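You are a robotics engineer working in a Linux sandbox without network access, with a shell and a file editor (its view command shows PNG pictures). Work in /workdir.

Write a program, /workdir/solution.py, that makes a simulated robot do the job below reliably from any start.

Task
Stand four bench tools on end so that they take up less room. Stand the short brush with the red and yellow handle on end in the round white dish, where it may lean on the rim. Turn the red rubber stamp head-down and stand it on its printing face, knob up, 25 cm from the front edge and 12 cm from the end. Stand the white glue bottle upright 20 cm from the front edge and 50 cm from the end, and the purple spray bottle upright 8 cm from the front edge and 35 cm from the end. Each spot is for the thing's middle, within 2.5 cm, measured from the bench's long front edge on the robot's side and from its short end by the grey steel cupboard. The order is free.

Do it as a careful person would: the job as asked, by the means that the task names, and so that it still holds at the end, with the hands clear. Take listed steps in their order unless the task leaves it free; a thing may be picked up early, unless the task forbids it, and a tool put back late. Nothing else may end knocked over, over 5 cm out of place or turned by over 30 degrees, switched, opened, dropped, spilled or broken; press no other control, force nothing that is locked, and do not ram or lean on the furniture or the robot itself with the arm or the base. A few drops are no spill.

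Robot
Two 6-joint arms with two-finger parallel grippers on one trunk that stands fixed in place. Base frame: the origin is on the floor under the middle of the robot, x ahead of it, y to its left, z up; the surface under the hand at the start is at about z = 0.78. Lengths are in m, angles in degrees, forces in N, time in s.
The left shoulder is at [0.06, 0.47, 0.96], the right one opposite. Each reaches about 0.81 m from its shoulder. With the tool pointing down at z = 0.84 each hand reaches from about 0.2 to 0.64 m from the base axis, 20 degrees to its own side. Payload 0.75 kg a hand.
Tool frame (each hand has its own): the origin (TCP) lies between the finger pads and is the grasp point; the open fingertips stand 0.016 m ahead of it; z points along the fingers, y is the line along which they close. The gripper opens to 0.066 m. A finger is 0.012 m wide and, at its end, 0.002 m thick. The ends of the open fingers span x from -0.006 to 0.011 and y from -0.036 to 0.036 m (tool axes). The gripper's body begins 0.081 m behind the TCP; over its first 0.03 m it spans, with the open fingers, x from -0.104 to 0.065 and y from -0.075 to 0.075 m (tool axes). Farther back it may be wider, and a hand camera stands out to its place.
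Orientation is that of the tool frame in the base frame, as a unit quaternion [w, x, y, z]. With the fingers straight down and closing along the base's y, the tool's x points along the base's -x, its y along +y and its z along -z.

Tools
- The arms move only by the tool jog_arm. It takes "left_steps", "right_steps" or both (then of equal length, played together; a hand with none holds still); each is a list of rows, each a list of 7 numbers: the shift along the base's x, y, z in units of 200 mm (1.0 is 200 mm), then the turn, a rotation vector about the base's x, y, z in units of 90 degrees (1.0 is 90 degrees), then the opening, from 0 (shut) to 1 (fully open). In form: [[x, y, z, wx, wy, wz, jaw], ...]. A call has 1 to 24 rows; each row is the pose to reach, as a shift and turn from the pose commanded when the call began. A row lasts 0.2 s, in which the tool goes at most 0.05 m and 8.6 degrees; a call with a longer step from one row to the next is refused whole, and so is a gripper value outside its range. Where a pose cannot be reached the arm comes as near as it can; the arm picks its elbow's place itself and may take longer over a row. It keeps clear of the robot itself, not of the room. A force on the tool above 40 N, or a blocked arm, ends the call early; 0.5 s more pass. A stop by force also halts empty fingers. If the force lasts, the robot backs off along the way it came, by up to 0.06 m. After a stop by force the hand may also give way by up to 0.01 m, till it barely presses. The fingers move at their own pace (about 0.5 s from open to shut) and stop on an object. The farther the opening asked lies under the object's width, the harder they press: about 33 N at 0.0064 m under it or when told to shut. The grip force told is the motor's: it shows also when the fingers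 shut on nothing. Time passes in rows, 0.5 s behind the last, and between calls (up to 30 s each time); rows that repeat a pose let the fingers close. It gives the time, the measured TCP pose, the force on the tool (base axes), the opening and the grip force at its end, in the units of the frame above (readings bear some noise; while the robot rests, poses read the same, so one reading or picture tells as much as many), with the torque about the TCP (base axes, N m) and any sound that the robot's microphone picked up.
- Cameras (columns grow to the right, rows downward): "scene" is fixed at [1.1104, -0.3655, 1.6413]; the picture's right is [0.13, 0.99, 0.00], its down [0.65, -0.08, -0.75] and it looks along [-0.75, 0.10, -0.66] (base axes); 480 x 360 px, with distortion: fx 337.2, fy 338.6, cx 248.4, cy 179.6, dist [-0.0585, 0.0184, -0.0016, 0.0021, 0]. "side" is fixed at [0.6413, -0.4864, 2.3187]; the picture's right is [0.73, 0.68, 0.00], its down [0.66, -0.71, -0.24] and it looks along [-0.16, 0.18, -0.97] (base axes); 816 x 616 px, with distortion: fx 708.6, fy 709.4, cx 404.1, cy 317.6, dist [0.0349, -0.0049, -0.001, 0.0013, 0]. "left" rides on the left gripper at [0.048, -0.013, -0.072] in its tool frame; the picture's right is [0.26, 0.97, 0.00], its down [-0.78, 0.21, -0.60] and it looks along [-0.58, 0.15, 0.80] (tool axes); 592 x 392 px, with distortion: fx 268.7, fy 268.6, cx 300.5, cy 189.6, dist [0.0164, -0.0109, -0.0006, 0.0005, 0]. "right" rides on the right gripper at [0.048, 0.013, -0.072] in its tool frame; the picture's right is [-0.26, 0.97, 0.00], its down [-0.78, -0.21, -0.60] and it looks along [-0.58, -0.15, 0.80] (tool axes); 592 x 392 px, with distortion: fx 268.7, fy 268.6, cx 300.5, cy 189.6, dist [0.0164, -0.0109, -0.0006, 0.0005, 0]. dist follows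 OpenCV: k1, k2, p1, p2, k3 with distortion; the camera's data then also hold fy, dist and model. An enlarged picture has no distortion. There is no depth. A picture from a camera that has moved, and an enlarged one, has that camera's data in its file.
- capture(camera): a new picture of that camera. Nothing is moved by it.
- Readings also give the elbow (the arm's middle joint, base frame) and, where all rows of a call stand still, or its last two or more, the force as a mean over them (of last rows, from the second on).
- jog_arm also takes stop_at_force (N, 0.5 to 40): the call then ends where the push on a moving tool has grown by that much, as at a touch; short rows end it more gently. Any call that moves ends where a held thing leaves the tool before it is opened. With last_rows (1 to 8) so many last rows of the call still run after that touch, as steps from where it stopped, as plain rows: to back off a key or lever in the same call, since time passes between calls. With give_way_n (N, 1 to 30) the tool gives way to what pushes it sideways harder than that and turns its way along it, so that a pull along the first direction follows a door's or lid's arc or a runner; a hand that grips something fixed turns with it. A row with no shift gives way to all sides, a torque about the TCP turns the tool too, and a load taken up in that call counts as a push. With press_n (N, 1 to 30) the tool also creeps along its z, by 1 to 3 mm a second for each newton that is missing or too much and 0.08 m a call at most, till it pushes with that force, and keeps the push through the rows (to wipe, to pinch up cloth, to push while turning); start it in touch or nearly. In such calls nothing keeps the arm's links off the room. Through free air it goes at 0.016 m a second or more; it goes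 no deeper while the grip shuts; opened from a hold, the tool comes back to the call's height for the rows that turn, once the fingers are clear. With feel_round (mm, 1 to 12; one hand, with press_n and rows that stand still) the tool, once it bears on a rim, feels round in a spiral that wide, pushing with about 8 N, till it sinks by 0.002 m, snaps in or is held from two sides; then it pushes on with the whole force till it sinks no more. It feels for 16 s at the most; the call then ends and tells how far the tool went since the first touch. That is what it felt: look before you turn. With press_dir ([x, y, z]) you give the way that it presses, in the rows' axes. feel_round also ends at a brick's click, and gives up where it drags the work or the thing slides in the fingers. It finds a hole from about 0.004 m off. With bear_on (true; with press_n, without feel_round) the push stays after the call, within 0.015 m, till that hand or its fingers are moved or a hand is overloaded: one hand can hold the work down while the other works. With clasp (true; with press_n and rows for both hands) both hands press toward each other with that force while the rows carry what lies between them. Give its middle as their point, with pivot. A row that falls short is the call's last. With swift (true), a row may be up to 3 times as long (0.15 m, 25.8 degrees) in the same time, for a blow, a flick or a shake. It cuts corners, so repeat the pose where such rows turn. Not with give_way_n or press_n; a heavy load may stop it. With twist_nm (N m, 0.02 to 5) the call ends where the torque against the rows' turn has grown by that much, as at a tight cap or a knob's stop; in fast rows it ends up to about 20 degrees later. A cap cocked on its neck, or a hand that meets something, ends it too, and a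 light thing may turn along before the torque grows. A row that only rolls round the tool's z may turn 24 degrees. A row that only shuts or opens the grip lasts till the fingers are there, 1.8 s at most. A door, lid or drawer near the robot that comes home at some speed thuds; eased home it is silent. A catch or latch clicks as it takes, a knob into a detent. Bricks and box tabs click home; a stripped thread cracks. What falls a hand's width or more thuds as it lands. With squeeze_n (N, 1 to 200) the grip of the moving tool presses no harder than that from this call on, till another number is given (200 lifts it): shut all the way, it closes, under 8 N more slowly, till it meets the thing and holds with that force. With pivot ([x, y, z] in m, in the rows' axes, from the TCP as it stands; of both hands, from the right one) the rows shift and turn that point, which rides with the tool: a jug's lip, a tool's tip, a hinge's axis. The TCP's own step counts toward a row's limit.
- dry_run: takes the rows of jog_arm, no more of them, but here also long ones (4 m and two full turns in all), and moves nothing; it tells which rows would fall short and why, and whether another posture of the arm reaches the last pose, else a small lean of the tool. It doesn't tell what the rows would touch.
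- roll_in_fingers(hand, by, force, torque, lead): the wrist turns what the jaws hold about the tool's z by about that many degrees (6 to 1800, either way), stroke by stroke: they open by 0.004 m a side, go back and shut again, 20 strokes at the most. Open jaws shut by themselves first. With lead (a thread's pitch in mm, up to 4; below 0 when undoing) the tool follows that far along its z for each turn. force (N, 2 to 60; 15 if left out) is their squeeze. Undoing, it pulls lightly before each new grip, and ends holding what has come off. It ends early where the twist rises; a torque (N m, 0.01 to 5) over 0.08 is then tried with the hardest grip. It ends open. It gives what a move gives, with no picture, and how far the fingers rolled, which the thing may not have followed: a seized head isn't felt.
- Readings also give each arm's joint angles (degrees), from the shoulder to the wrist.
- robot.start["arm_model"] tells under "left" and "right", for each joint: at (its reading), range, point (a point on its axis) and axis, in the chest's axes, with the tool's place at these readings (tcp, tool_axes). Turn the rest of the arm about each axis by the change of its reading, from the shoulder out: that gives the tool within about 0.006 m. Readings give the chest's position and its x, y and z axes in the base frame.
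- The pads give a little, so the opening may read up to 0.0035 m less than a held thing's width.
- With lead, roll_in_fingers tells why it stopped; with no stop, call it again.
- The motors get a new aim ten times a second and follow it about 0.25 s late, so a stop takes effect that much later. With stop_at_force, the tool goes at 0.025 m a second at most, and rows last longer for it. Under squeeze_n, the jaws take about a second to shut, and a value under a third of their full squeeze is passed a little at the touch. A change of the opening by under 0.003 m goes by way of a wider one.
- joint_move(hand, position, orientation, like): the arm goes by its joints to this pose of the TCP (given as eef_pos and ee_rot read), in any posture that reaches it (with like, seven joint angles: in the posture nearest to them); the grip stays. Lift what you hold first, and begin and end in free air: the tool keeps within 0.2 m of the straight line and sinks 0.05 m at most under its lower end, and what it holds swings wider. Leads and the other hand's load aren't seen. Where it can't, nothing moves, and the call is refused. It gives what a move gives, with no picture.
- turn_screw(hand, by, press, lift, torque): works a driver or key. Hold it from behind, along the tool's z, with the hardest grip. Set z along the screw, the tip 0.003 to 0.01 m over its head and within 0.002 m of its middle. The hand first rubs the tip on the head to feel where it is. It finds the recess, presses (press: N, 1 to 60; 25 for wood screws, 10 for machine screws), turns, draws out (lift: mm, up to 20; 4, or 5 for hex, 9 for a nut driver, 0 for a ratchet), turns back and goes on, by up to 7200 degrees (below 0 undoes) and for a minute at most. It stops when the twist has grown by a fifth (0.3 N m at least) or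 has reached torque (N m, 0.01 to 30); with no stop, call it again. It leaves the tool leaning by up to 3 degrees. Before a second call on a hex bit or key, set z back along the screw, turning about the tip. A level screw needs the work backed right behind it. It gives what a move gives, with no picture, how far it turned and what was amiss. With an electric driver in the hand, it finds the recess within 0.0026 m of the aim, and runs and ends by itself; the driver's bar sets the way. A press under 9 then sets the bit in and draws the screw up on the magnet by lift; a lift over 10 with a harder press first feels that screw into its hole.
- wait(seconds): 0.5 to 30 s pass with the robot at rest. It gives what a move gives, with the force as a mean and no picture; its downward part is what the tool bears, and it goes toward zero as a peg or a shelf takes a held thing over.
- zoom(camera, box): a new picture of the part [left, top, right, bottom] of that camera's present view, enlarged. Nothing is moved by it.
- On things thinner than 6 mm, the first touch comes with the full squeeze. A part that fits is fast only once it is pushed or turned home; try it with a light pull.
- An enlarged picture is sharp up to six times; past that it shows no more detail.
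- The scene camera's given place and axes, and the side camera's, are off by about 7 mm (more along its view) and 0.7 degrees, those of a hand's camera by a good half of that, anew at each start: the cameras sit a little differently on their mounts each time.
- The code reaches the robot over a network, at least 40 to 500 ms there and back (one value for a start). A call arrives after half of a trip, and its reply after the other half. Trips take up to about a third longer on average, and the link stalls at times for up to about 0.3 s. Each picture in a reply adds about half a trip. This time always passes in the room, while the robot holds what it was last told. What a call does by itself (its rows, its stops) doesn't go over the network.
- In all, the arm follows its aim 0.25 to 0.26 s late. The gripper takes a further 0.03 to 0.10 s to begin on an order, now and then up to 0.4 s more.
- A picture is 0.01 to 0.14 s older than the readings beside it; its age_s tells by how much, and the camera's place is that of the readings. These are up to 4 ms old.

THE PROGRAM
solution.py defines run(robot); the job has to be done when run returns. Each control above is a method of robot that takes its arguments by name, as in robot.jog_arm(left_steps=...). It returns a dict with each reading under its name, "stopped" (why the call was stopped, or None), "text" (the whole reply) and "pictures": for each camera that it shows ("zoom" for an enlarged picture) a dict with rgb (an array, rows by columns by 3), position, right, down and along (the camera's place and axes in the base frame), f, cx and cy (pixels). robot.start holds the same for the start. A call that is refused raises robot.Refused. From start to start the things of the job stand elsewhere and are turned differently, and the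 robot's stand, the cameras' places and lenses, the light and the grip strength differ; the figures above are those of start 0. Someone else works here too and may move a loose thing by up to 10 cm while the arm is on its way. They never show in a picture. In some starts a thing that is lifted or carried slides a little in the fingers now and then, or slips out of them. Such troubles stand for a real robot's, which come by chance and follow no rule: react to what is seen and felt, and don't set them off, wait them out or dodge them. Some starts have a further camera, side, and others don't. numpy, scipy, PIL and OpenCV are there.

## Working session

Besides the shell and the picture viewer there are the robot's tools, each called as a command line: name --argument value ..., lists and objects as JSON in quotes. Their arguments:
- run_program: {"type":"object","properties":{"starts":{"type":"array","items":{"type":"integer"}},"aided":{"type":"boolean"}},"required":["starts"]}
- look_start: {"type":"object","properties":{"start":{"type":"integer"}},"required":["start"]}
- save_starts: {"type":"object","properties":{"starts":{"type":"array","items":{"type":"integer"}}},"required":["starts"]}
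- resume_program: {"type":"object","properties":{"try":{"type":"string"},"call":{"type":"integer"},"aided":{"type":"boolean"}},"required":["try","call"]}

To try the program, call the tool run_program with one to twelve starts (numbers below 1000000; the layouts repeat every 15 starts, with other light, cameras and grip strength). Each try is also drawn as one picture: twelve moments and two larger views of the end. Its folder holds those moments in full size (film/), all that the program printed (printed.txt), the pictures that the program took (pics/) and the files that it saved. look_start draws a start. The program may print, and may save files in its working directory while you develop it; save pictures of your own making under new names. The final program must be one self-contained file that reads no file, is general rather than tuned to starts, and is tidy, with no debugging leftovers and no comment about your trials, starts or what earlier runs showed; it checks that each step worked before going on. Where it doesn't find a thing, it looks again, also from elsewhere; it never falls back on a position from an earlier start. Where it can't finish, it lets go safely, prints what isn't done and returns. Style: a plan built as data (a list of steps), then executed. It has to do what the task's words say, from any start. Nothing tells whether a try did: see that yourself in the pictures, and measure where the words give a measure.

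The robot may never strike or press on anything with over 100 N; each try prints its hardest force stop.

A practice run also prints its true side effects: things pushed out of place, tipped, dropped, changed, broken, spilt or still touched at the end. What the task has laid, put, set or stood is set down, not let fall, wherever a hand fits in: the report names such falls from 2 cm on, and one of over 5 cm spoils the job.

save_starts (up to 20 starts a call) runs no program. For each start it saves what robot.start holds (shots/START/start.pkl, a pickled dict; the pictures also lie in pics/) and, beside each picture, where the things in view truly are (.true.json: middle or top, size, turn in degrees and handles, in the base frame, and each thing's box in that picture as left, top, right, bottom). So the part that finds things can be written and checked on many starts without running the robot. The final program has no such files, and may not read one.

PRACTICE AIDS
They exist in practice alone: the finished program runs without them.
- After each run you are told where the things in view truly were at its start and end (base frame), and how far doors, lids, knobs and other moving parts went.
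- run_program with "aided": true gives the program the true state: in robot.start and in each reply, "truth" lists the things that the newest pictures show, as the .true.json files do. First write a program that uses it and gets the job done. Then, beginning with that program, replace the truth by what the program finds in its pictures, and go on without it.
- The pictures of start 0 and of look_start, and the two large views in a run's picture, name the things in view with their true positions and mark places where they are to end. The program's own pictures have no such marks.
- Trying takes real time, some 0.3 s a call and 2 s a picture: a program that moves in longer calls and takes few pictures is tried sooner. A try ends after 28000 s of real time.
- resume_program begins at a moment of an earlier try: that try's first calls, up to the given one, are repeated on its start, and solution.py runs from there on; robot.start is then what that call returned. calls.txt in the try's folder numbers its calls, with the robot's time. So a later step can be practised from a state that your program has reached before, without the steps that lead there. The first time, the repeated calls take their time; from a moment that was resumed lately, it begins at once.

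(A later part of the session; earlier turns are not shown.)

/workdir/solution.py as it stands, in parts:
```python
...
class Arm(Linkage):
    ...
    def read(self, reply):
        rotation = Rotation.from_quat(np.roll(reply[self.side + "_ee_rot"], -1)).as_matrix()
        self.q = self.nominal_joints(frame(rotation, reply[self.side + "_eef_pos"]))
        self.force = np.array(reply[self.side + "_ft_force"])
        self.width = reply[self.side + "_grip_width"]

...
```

run_program --starts '[68,69,70,71,72,73,74]' --aided false

```text
start 68: the program ran to its end; ended at 640 s after 371 calls; force stops 0; side effects: none; picture: runs/028_start68/film.png
truly, at the start (base frame, m): suede brush middle [0.274, 0.035, 0.79], turned -53.0 degrees; dip dish top [0.4, -0.047, 0.788], turned -177.0 degrees; shoe cleaner spray middle [0.264, 0.286, 0.892], turned 0.0 degrees; bench end top [0.37, 0.11, 0.78], turned -90.0 degrees; pre-inked stamp middle [0.516, 0.121, 0.795], turned -91.0 degrees; glue bottle middle [0.305, -0.157, 0.867], turned -64.0 degrees; packing strip top [0.34, -0.47, 0.78], turned -90.0 degrees; shoe cleaner spray trigger middle [0.233, 0.286, 0.96], turned to -0.0 degrees (shut 0.0, open 20.0); dipping dish middle [0.4, -0.047, 0.803], turned -177.0 degrees; short end of the ankle strap middle [0.511, -0.179, 0.866]; parcel scale tare button middle [0.514, -0.07, 0.799], slid to -0.0 (shut 0.0, open 0.002); solid toe form middle [0.326, 0.12, 0.796], turned -90.0 degrees; short end of the ankle strap middle [0.512, -0.267, 0.866]; ankle strap middle [0.548, -0.212, 0.843]; silver left shoe ankle chain middle [0.569, -0.219, 0.827], turned to 0.0 degrees (shut -70.0, open 70.0); left party shoe middle [0.611, -0.185, 0.834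], turned -86.0 degrees
truly, at the end (base frame, m): suede brush middle [0.407, -0.023, 0.854], turned -104.0 degrees; dip dish top [0.401, -0.044, 0.788], turned -178.0 degrees; shoe cleaner spray middle [0.284, 0.002, 0.892], turned -59.0 degrees; bench end top [0.37, 0.11, 0.78], turned -90.0 degrees; pre-inked stamp middle [0.452, 0.229, 0.816], turned -60.0 degrees; glue bottle middle [0.404, -0.149, 0.867], turned -58.0 degrees; packing strip top [0.34, -0.47, 0.78], turned -90.0 degrees
truly, parts that move: shoe cleaner spray trigger turns from 0 (shut) to 20 (open) degrees: -0 at the start, -0 to -0 on the way, -0 at the end; parcel scale tare button slides from 0 (shut) to 2 (open) mm: -0 at the start, -0 to -0 on the way, -0 at the end; silver left shoe ankle chain turns from -70 (shut) to 70 (open) degrees: 0 at the start, 0 to 0 on the way, 0 at the end; silver right shoe ankle chain turns from -70 (shut) to 70 (open) degrees: 0 at the start, 0 to 0 on the way, 0 at the end; blower head turns from -30 (shut) to 25 (open) degrees: -0 at the start, -0 to -0 on the way, -0 at the end; blower switch turns from -12 (shut) to 12 (open) degrees: -12 at the start, -12 to -12 on the way, -12 at the end; heat dial turns from -45 (shut) to 45 (open) degrees: -45 at the start, -45 to -45 on the way, -45 at the end; print key slides from 0 (shut) to 2 (open) mm: -0 at the start, -0 to -0 on the way, -0 at the end

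start 69: the program ran to its end; ended at 711 s after 408 calls; force stops 0; side effects: none; picture: runs/028_start69/film.png
truly, at the start (base frame, m): suede brush middle [0.241, -0.049, 0.79], turned 71.0 degrees; dip dish top [0.41, 0.021, 0.788], turned -56.0 degrees; shoe cleaner spray middle [0.269, 0.226, 0.892], turned 0.0 degrees; bench end top [0.37, 0.16, 0.78], turned -90.0 degrees; pre-inked stamp middle [0.516, 0.171, 0.795], turned -91.0 degrees; glue bottle middle [0.335, -0.262, 0.867], turned -100.0 degrees; packing strip top [0.34, -0.42, 0.78], turned -90.0 degrees; shoe cleaner spray trigger middle [0.238, 0.226, 0.96], turned to -0.0 degrees (shut 0.0, open 20.0); solid toe form middle [0.326, 0.17, 0.796], turned -90.0 degrees; heat dial middle [0.638, 0.285, 0.84], turned to -45.0 degrees (shut -45.0, open 45.0); blower switch middle [0.639, 0.21, 0.836], turned to -12.0 degrees (shut -12.0, open 12.0); short end of the ankle strap middle [0.511, -0.129, 0.866]; dipping dish middle [0.41, 0.021, 0.803], turned -56.0 degrees; blower head middle [0.728, 0.25, 0.945], turned to -0.0 degrees (shut -30.0, open 25.0); short end of the ankle strap middle [0.512, -0.217, 0.866]; hot-air blower middle [0.695, 0.25, 0.872], turned -90.0 degrees
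truly, at the end (base frame, m): suede brush middle [0.383, 0.021, 0.854], turned 0.0 degrees; dip dish top [0.404, 0.018, 0.788], turned -57.0 degrees; shoe cleaner spray middle [0.28, 0.046, 0.892], turned 29.0 degrees; bench end top [0.37, 0.16, 0.78], turned -90.0 degrees; pre-inked stamp middle [0.454, 0.278, 0.816], turned -75.0 degrees; glue bottle middle [0.401, -0.099, 0.867], turned -59.0 degrees; packing strip top [0.34, -0.42, 0.78], turned -90.0 degrees; lid of the front GOLD EU 36 box middle [0.289, -0.898, 0.938], turned -89.0 degrees
truly, parts that move: shoe cleaner spray trigger turns from 0 (shut) to 20 (open) degrees: -0 at the start, -0 to -0 on the way, -0 at the end; heat dial turns from -45 (shut) to 45 (open) degrees: -45 at the start, -45 to -45 on the way, -45 at the end; blower switch turns from -12 (shut) to 12 (open) degrees: -12 at the start, -12 to -12 on the way, -12 at the end; blower head turns from -30 (shut) to 25 (open) degrees: -0 at the start, -0 to -0 on the way, -0 at the end; parcel scale tare button slides from 0 (shut) to 2 (open) mm: -0 at the start, -0 to -0 on the way, -0 at the end; silver left shoe ankle chain turns from -70 (shut) to 70 (open) degrees: 0 at the start, 0 to 0 on the way, 0 at the end; silver right shoe ankle chain turns from -70 (shut) to 70 (open) degrees: 0 at the start, 0 to 0 on the way, 0 at the end; print key slides from 0 (shut) to 2 (open) mm: -0 at the start, -0 to -0 on the way, -0 at the end

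start 70: the program ran to its end; ended at 644 s after 382 calls; force stops 0; side effects: none; picture: runs/028_start70/film.png
truly, at the start (base frame, m): suede brush middle [0.299, 0.059, 0.79], turned -162.0 degrees; dip dish top [0.457, -0.032, 0.788], turned 30.0 degrees; shoe cleaner spray middle [0.349, 0.262, 0.892], turned 0.0 degrees; bench end top [0.42, 0.11, 0.78], turned -90.0 degrees; pre-inked stamp middle [0.566, 0.121, 0.795], turned -91.0 degrees; glue bottle middle [0.375, -0.295, 0.867], turned 153.0 degrees; packing strip top [0.39, -0.47, 0.78], turned -90.0 degrees; shoe cleaner spray trigger middle [0.318, 0.262, 0.96], turned to -0.0 degrees (shut 0.0, open 20.0); solid toe form middle [0.378, 0.121, 0.796], turned -89.0 degrees; dipping dish middle [0.457, -0.032, 0.803], turned 30.0 degrees; short end of the ankle strap middle [0.561, -0.179, 0.866]; parcel scale tare button middle [0.564, -0.07, 0.799], slid to -0.0 (shut 0.0, open 0.002); short end of the ankle strap middle [0.562, -0.268, 0.866]; ankle strap middle [0.598, -0.212, 0.843]; silver left shoe ankle chain middle [0.619, -0.219, 0.827], turned to 0.0 degrees (shut -70.0, open 70.0); left party shoe middle [0.661, -0.185, 0.834], turned -86.0 degrees
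truly, at the end (base frame, m): suede brush middle [0.427, -0.032, 0.854], turned -5.0 degrees; dip dish top [0.45, -0.03, 0.788], turned 29.0 degrees; shoe cleaner spray middle [0.333, 0.0, 0.892], turned -58.0 degrees; bench end top [0.42, 0.11, 0.78], turned -90.0 degrees; pre-inked stamp middle [0.501, 0.228, 0.816], turned -75.0 degrees; glue bottle middle [0.456, -0.15, 0.867], turned -175.0 degrees; packing strip top [0.39, -0.47, 0.78], turned -90.0 degrees
truly, parts that move: shoe cleaner spray trigger turns from 0 (shut) to 20 (open) degrees: -0 at the start, -0 to -0 on the way, -0 at the end; parcel scale tare button slides from 0 (shut) to 2 (open) mm: -0 at the start, -0 to -0 on the way, -0 at the end; silver left shoe ankle chain turns from -70 (shut) to 70 (open) degrees: 0 at the start, 0 to 0 on the way, 0 at the end; heat dial turns from -45 (shut) to 45 (open) degrees: -45 at the start, -45 to -45 on the way, -45 at the end; blower switch turns from -12 (shut) to 12 (open) degrees: -12 at the start, -12 to -12 on the way, -12 at the end; blower head turns from -30 (shut) to 25 (open) degrees: -0 at the start, -0 to -0 on the way, -0 at the end; blower fan turns from 0 (shut) to 360 (open) degrees: 0 at the start, 0 to 0 on the way, 0 at the end; silver right shoe ankle chain turns from -70 (shut) to 70 (open) degrees: 0 at the start, 0 to 0 on the way, 0 at the end
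Setback: stopped in row 4 (left hand): the held thing left the tool; the commanded pose is now the measured one

start 71: the program ran to its end; ended at 562 s after 320 calls; force stops 0; side effects: none; picture: runs/028_start71/film.png
truly, at the start (base frame, m): suede brush middle [0.291, 0.08, 0.79], turned -128.0 degrees; dip dish top [0.453, 0.043, 0.788], turned -19.0 degrees; shoe cleaner spray middle [0.316, 0.263, 0.892], turned 0.0 degrees; bench end top [0.42, 0.16, 0.78], turned -90.0 degrees; pre-inked stamp middle [0.566, 0.171, 0.795], turned -91.0 degrees; glue bottle middle [0.374, -0.254, 0.867], turned -164.0 degrees; packing strip top [0.39, -0.42, 0.78], turned -90.0 degrees; shoe cleaner spray trigger middle [0.285, 0.263, 0.96], turned to -0.0 degrees (shut 0.0, open 20.0); short end of the ankle strap middle [0.561, -0.129, 0.866]; solid toe form middle [0.376, 0.17, 0.796], turned -90.0 degrees; dipping dish middle [0.453, 0.043, 0.803], turned -19.0 degrees; short end of the ankle strap middle [0.562, -0.217, 0.866]; ankle strap middle [0.598, -0.162, 0.843]; parcel scale tare button middle [0.564, -0.02, 0.799], slid to -0.0 (shut 0.0, open 0.002); heat dial middle [0.688, 0.285, 0.84], turned to -45.0 degrees (shut -45.0, open 45.0); silver left shoe ankle chain middle [0.619, -0.169, 0.827], turned to 0.0 degrees (shut -70.0, open 70.0)
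truly, at the end (base frame, m): suede brush middle [0.425, 0.037, 0.854], turned 14.0 degrees; dip dish top [0.446, 0.045, 0.788], turned -17.0 degrees; shoe cleaner spray middle [0.329, 0.053, 0.892], turned 28.0 degrees; bench end top [0.42, 0.16, 0.78], turned -90.0 degrees; pre-inked stamp middle [0.503, 0.279, 0.816], turned -61.0 degrees; glue bottle middle [0.457, -0.098, 0.867], turned -126.0 degrees; packing strip top [0.39, -0.42, 0.78], turned -90.0 degrees; lid of the front GOLD EU 36 box middle [0.339, -0.898, 0.938], turned -89.0 degrees
truly, parts that move: shoe cleaner spray trigger turns from 0 (shut) to 20 (open) degrees: -0 at the start, -0 to -0 on the way, -0 at the end; parcel scale tare button slides from 0 (shut) to 2 (open) mm: -0 at the start, -0 to -0 on the way, -0 at the end; heat dial turns from -45 (shut) to 45 (open) degrees: -45 at the start, -45 to -45 on the way, -45 at the end; silver left shoe ankle chain turns from -70 (shut) to 70 (open) degrees: 0 at the start, 0 to 0 on the way, 0 at the end; silver right shoe ankle chain turns from -70 (shut) to 70 (open) degrees: 0 at the start, 0 to 0 on the way, 0 at the end; blower switch turns from -12 (shut) to 12 (open) degrees: -12 at the start, -12 to -12 on the way, -12 at the end; blower head turns from -30 (shut) to 25 (open) degrees: -0 at the start, -0 to -0 on the way, -0 at the end; print key slides from 0 (shut) to 2 (open) mm: -0 at the start, -0 to -0 on the way, -0 at the end

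start 72: the program ran to its end; ended at 590 s after 361 calls; force stops 0; side effects: none; picture: runs/028_start72/film.png
truly, at the start (base frame, m): suede brush middle [0.339, -0.066, 0.79], turned 174.0 degrees; dip dish top [0.468, -0.003, 0.788], turned 176.0 degrees; shoe cleaner spray middle [0.304, 0.183, 0.892], turned 0.0 degrees; bench end top [0.42, 0.11, 0.78], turned -90.0 degrees; pre-inked stamp middle [0.566, 0.121, 0.795], turned -91.0 degrees; glue bottle middle [0.37, -0.36, 0.867], turned 2.0 degrees; packing strip top [0.39, -0.47, 0.78], turned -90.0 degrees; shoe cleaner spray trigger middle [0.273, 0.183, 0.96], turned to -0.0 degrees (shut 0.0, open 20.0); solid toe form middle [0.376, 0.12, 0.796], turned -90.0 degrees; dipping dish middle [0.468, -0.003, 0.803], turned 176.0 degrees; blower switch middle [0.689, 0.16, 0.836], turned to -12.0 degrees (shut -12.0, open 12.0); heat dial middle [0.688, 0.235, 0.84], turned to -45.0 degrees (shut -45.0, open 45.0); parcel scale tare button middle [0.564, -0.07, 0.799], slid to -0.0 (shut 0.0, open 0.002); short end of the ankle strap middle [0.561, -0.179, 0.866]; parcel scale middle [0.65, -0.015, 0.789], turned -90.0 degrees; blower head middle [0.778, 0.2, 0.945], turned to -0.0 degrees (shut -30.0, open 25.0)
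truly, at the end (base frame, m): suede brush middle [0.441, -0.002, 0.854], turned 1.0 degrees; dip dish top [0.462, -0.005, 0.788], turned 174.0 degrees; shoe cleaner spray middle [0.335, -0.001, 0.892], turned -59.0 degrees; bench end top [0.42, 0.11, 0.78], turned -90.0 degrees; pre-inked stamp middle [0.504, 0.23, 0.816], turned -75.0 degrees; glue bottle middle [0.454, -0.151, 0.867], turned -20.0 degrees; packing strip top [0.39, -0.47, 0.78], turned -90.0 degrees
truly, parts that move: shoe cleaner spray trigger turns from 0 (shut) to 20 (open) degrees: -0 at the start, -0 to -0 on the way, -0 at the end; blower switch turns from -12 (shut) to 12 (open) degrees: -12 at the start, -12 to -12 on the way, -12 at the end; heat dial turns from -45 (shut) to 45 (open) degrees: -45 at the start, -45 to -45 on the way, -45 at the end; parcel scale tare button slides from 0 (shut) to 2 (open) mm: -0 at the start, -0 to -0 on the way, -0 at the end; blower head turns from -30 (shut) to 25 (open) degrees: -0 at the start, -0 to -0 on the way, -0 at the end; silver left shoe ankle chain turns from -70 (shut) to 70 (open) degrees: 0 at the start, 0 to 0 on the way, 0 at the end; silver right shoe ankle chain turns from -70 (shut) to 70 (open) degrees: 0 at the start, 0 to 0 on the way, 0 at the end; top drawer slides from 0 (shut) to 315 (open) mm: 0 at the start, 0 to 0 on the way, 0 at the end

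start 73: the program ran to its end; ended at 587 s after 312 calls; force stops 0; side effects: none; picture: runs/028_start73/film.png
truly, at the start (base frame, m): suede brush middle [0.337, 0.054, 0.79], turned 78.0 degrees; dip dish top [0.465, -0.015, 0.788], turned -26.0 degrees; shoe cleaner spray middle [0.334, 0.218, 0.892], turned 0.0 degrees; bench end top [0.42, 0.11, 0.78], turned -90.0 degrees; pre-inked stamp middle [0.566, 0.121, 0.795], turned -91.0 degrees; glue bottle middle [0.372, -0.15, 0.867], turned 19.0 degrees; packing strip top [0.39, -0.47, 0.78], turned -90.0 degrees; shoe cleaner spray trigger middle [0.303, 0.218, 0.96], turned to -0.0 degrees (shut 0.0, open 20.0); dipping dish middle [0.465, -0.015, 0.803], turned -26.0 degrees; short end of the ankle strap middle [0.561, -0.179, 0.866]; solid toe form middle [0.423, 0.126, 0.796], turned -90.0 degrees; parcel scale tare button middle [0.564, -0.07, 0.799], slid to -0.0 (shut 0.0, open 0.002); short end of the ankle strap middle [0.562, -0.267, 0.866]; ankle strap middle [0.598, -0.212, 0.843]; silver left shoe ankle chain middle [0.619, -0.219, 0.827], turned to 0.0 degrees (shut -70.0, open 70.0); left party shoe middle [0.661, -0.185, 0.834], turned -86.0 degrees
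truly, at the end (base frame, m): suede brush middle [0.439, -0.006, 0.854], turned -17.0 degrees; dip dish top [0.458, -0.015, 0.788], turned -27.0 degrees; shoe cleaner spray middle [0.333, 0.002, 0.892], turned -59.0 degrees; bench end top [0.42, 0.11, 0.78], turned -90.0 degrees; pre-inked stamp middle [0.501, 0.228, 0.816], turned -75.0 degrees; glue bottle middle [0.45, -0.149, 0.867], turned 27.0 degrees; packing strip top [0.39, -0.47, 0.78], turned -90.0 degrees
truly, parts that move: shoe cleaner spray trigger turns from 0 (shut) to 20 (open) degrees: -0 at the start, -0 to -0 on the way, -0 at the end; parcel scale tare button slides from 0 (shut) to 2 (open) mm: -0 at the start, -0 to -0 on the way, -0 at the end; silver left shoe ankle chain turns from -70 (shut) to 70 (open) degrees: 0 at the start, 0 to 0 on the way, 0 at the end; heat dial turns from -45 (shut) to 45 (open) degrees: -45 at the start, -45 to -45 on the way, -45 at the end; blower switch turns from -12 (shut) to 12 (open) degrees: -12 at the start, -12 to -12 on the way, -12 at the end; blower head turns from -30 (shut) to 25 (open) degrees: -0 at the start, -0 to -0 on the way, -0 at the end; silver right shoe ankle chain turns from -70 (shut) to 70 (open) degrees: 0 at the start, 0 to 0 on the way, 0 at the end

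start 74: the program ran to its end; ended at 644 s after 364 calls; force stops 0; side effects: none; picture: runs/028_start74/film.png
truly, at the start (base frame, m): suede brush middle [0.288, -0.081, 0.79], turned 78.0 degrees; dip dish top [0.413, -0.026, 0.788], turned -160.0 degrees; shoe cleaner spray middle [0.294, 0.27, 0.892], turned 0.0 degrees; bench end top [0.37, 0.11, 0.78], turned -90.0 degrees; pre-inked stamp middle [0.516, 0.121, 0.795], turned -91.0 degrees; glue bottle middle [0.346, -0.201, 0.867], turned 62.0 degrees; packing strip top [0.34, -0.47, 0.78], turned -90.0 degrees; shoe cleaner spray trigger middle [0.263, 0.27, 0.96], turned to -0.0 degrees (shut 0.0, open 20.0); dipping dish middle [0.413, -0.026, 0.803], turned -160.0 degrees; solid toe form middle [0.326, 0.12, 0.796], turned -90.0 degrees; short end of the ankle strap middle [0.511, -0.179, 0.866]; heat dial middle [0.638, 0.235, 0.84], turned to -45.0 degrees (shut -45.0, open 45.0); blower switch middle [0.639, 0.16, 0.836], turned to -12.0 degrees (shut -12.0, open 12.0); blower head middle [0.728, 0.2, 0.945], turned to -0.0 degrees (shut -30.0, open 25.0); parcel scale tare button middle [0.514, -0.07, 0.799], slid to -0.0 (shut 0.0, open 0.002); short end of the ankle strap middle [0.512, -0.267, 0.866]
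truly, at the end (base frame, m): suede brush middle [0.385, -0.016, 0.854], turned -14.0 degrees; dip dish top [0.405, -0.023, 0.788], turned -159.0 degrees; shoe cleaner spray middle [0.282, 0.004, 0.892], turned -61.0 degrees; bench end top [0.37, 0.11, 0.78], turned -90.0 degrees; pre-inked stamp middle [0.453, 0.226, 0.816], turned -62.0 degrees; glue bottle middle [0.404, -0.149, 0.867], turned 82.0 degrees; packing strip top [0.34, -0.47, 0.78], turned -90.0 degrees
truly, parts that move: shoe cleaner spray trigger turns from 0 (shut) to 20 (open) degrees: -0 at the start, -0 to -0 on the way, -0 at the end; heat dial turns from -45 (shut) to 45 (open) degrees: -45 at the start, -45 to -45 on the way, -45 at the end; blower switch turns from -12 (shut) to 12 (open) degrees: -12 at the start, -12 to -12 on the way, -12 at the end; blower head turns from -30 (shut) to 25 (open) degrees: -0 at the start, -0 to -0 on the way, -0 at the end; parcel scale tare button slides from 0 (shut) to 2 (open) mm: -0 at the start, -0 to -0 on the way, -0 at the end; silver left shoe ankle chain turns from -70 (shut) to 70 (open) degrees: 0 at the start, 0 to 0 on the way, 0 at the end; silver right shoe ankle chain turns from -70 (shut) to 70 (open) degrees: 0 at the start, 0 to 0 on the way, 0 at the end; print key slides from 0 (shut) to 2 (open) mm: -0 at the start, -0 to -0 on the way, -0 at the end
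```

View /workdir/runs/028_start70/film.png

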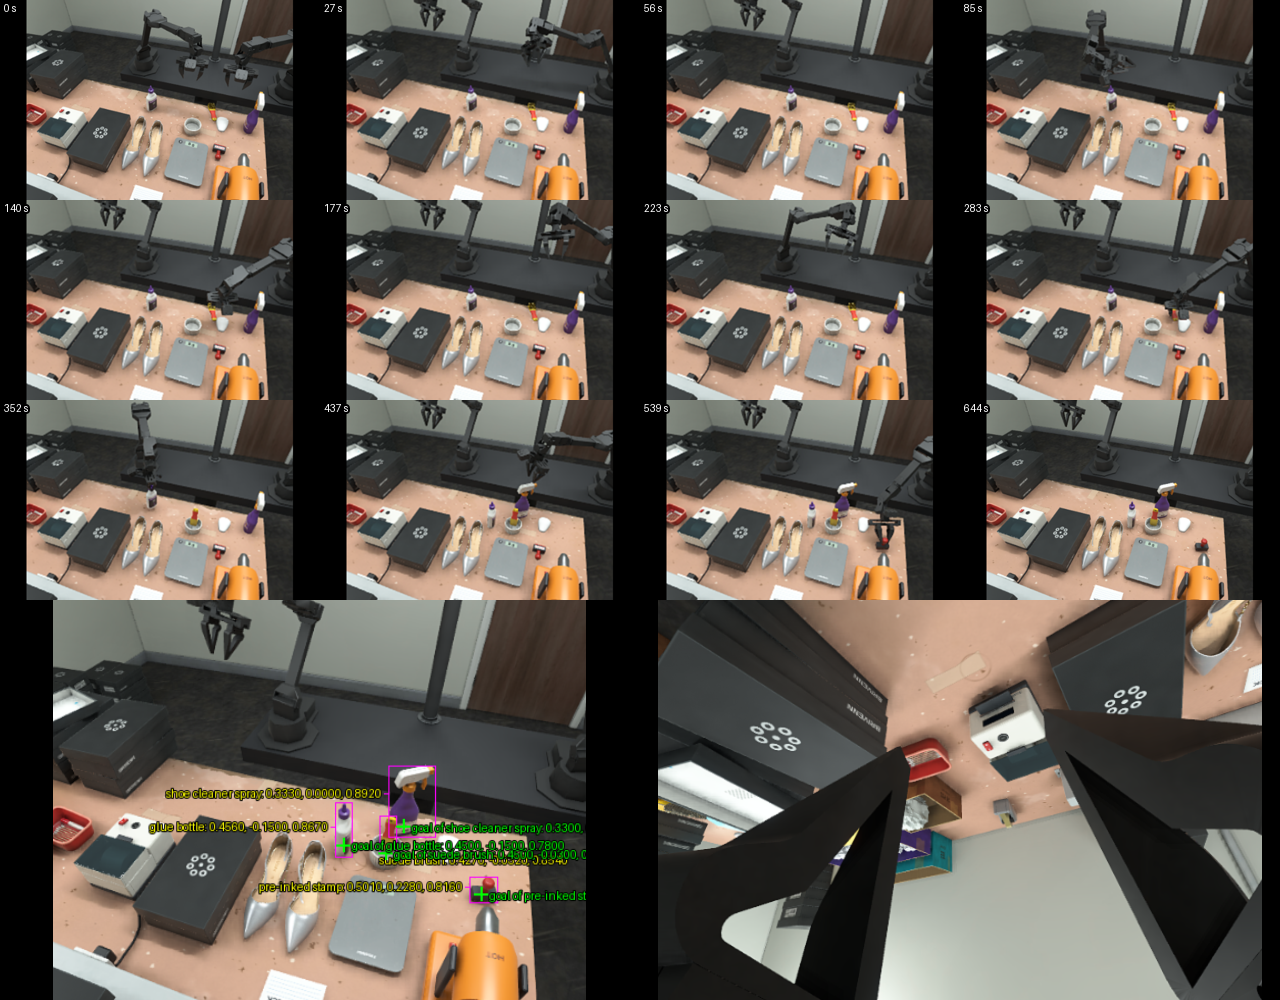

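```bash
cd /workdir; md5sum solution.py runs/027_start60/solution.py runs/028_start74/solution.py; grep -n -i "stop\|left the" runs/028_start70/calls.txt | head -3; python3 - <<'EOF'
import re
L=open('/workdir/runs/028_start70/calls.txt').read().split('\n')
caps=[(l.split()[0],l.split()[1]) for l in L if 'capture' in l]; print(len(L),' '.join(f'{a}@{float(b):.0f}' for a,b in caps))
EOF
grep -n -i "start [0-9]\|trial\|debug\|earlier run" solution.py
```

```text
4b777c5968722381974948fe7577c71d  solution.py
4b777c5968722381974948fe7577c71d  runs/027_start60/solution.py
4b777c5968722381974948fe7577c71d  runs/028_start74/solution.py
383 14@27 17@32 21@42 23@47 25@51 31@70 34@76 38@86 40@90 42@94 51@142 55@145 78@181 81@187 85@198 87@203 89@207 95@227 98@233 102@244 104@248 106@253 115@277 119@280 130@290 138@308 141@310 154@326 157@327 168@343 172@346 180@353 184@360 197@376 209@391 213@394 221@401 227@413 242@432 253@446 257@449 269@460 276@474 292@493 301@501 305@505 317@516 324@533 338@550 352@570 355@576 359@586 361@590 363@594 369@612 372@618 376@628 378@632 380@637
925:    """Poses in any attitude at which the pictures show the shape's colours; found by trial and refinement."""
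```

```bash
cd /workdir && md5sum solution.py /tmp/solution_027.py && python3 -c "import ast;ast.parse(open('solution.py').read());print('parses')" && wc -l solution.py && grep -nE "open\(|pickle|truth|\.save\(|imwrite|np\.load|json" solution.py | head -20; ls runs | tail -16
```

```text
4b777c5968722381974948fe7577c71d  solution.py
4b777c5968722381974948fe7577c71d  /tmp/solution_027.py
parses
1659 solution.py
026_start37
027_start60
027_start61
027_start62
027_start63
027_start64
027_start65
027_start66
027_start67
028_start68
028_start69
028_start70
028_start71
028_start72
028_start73
028_start74
```

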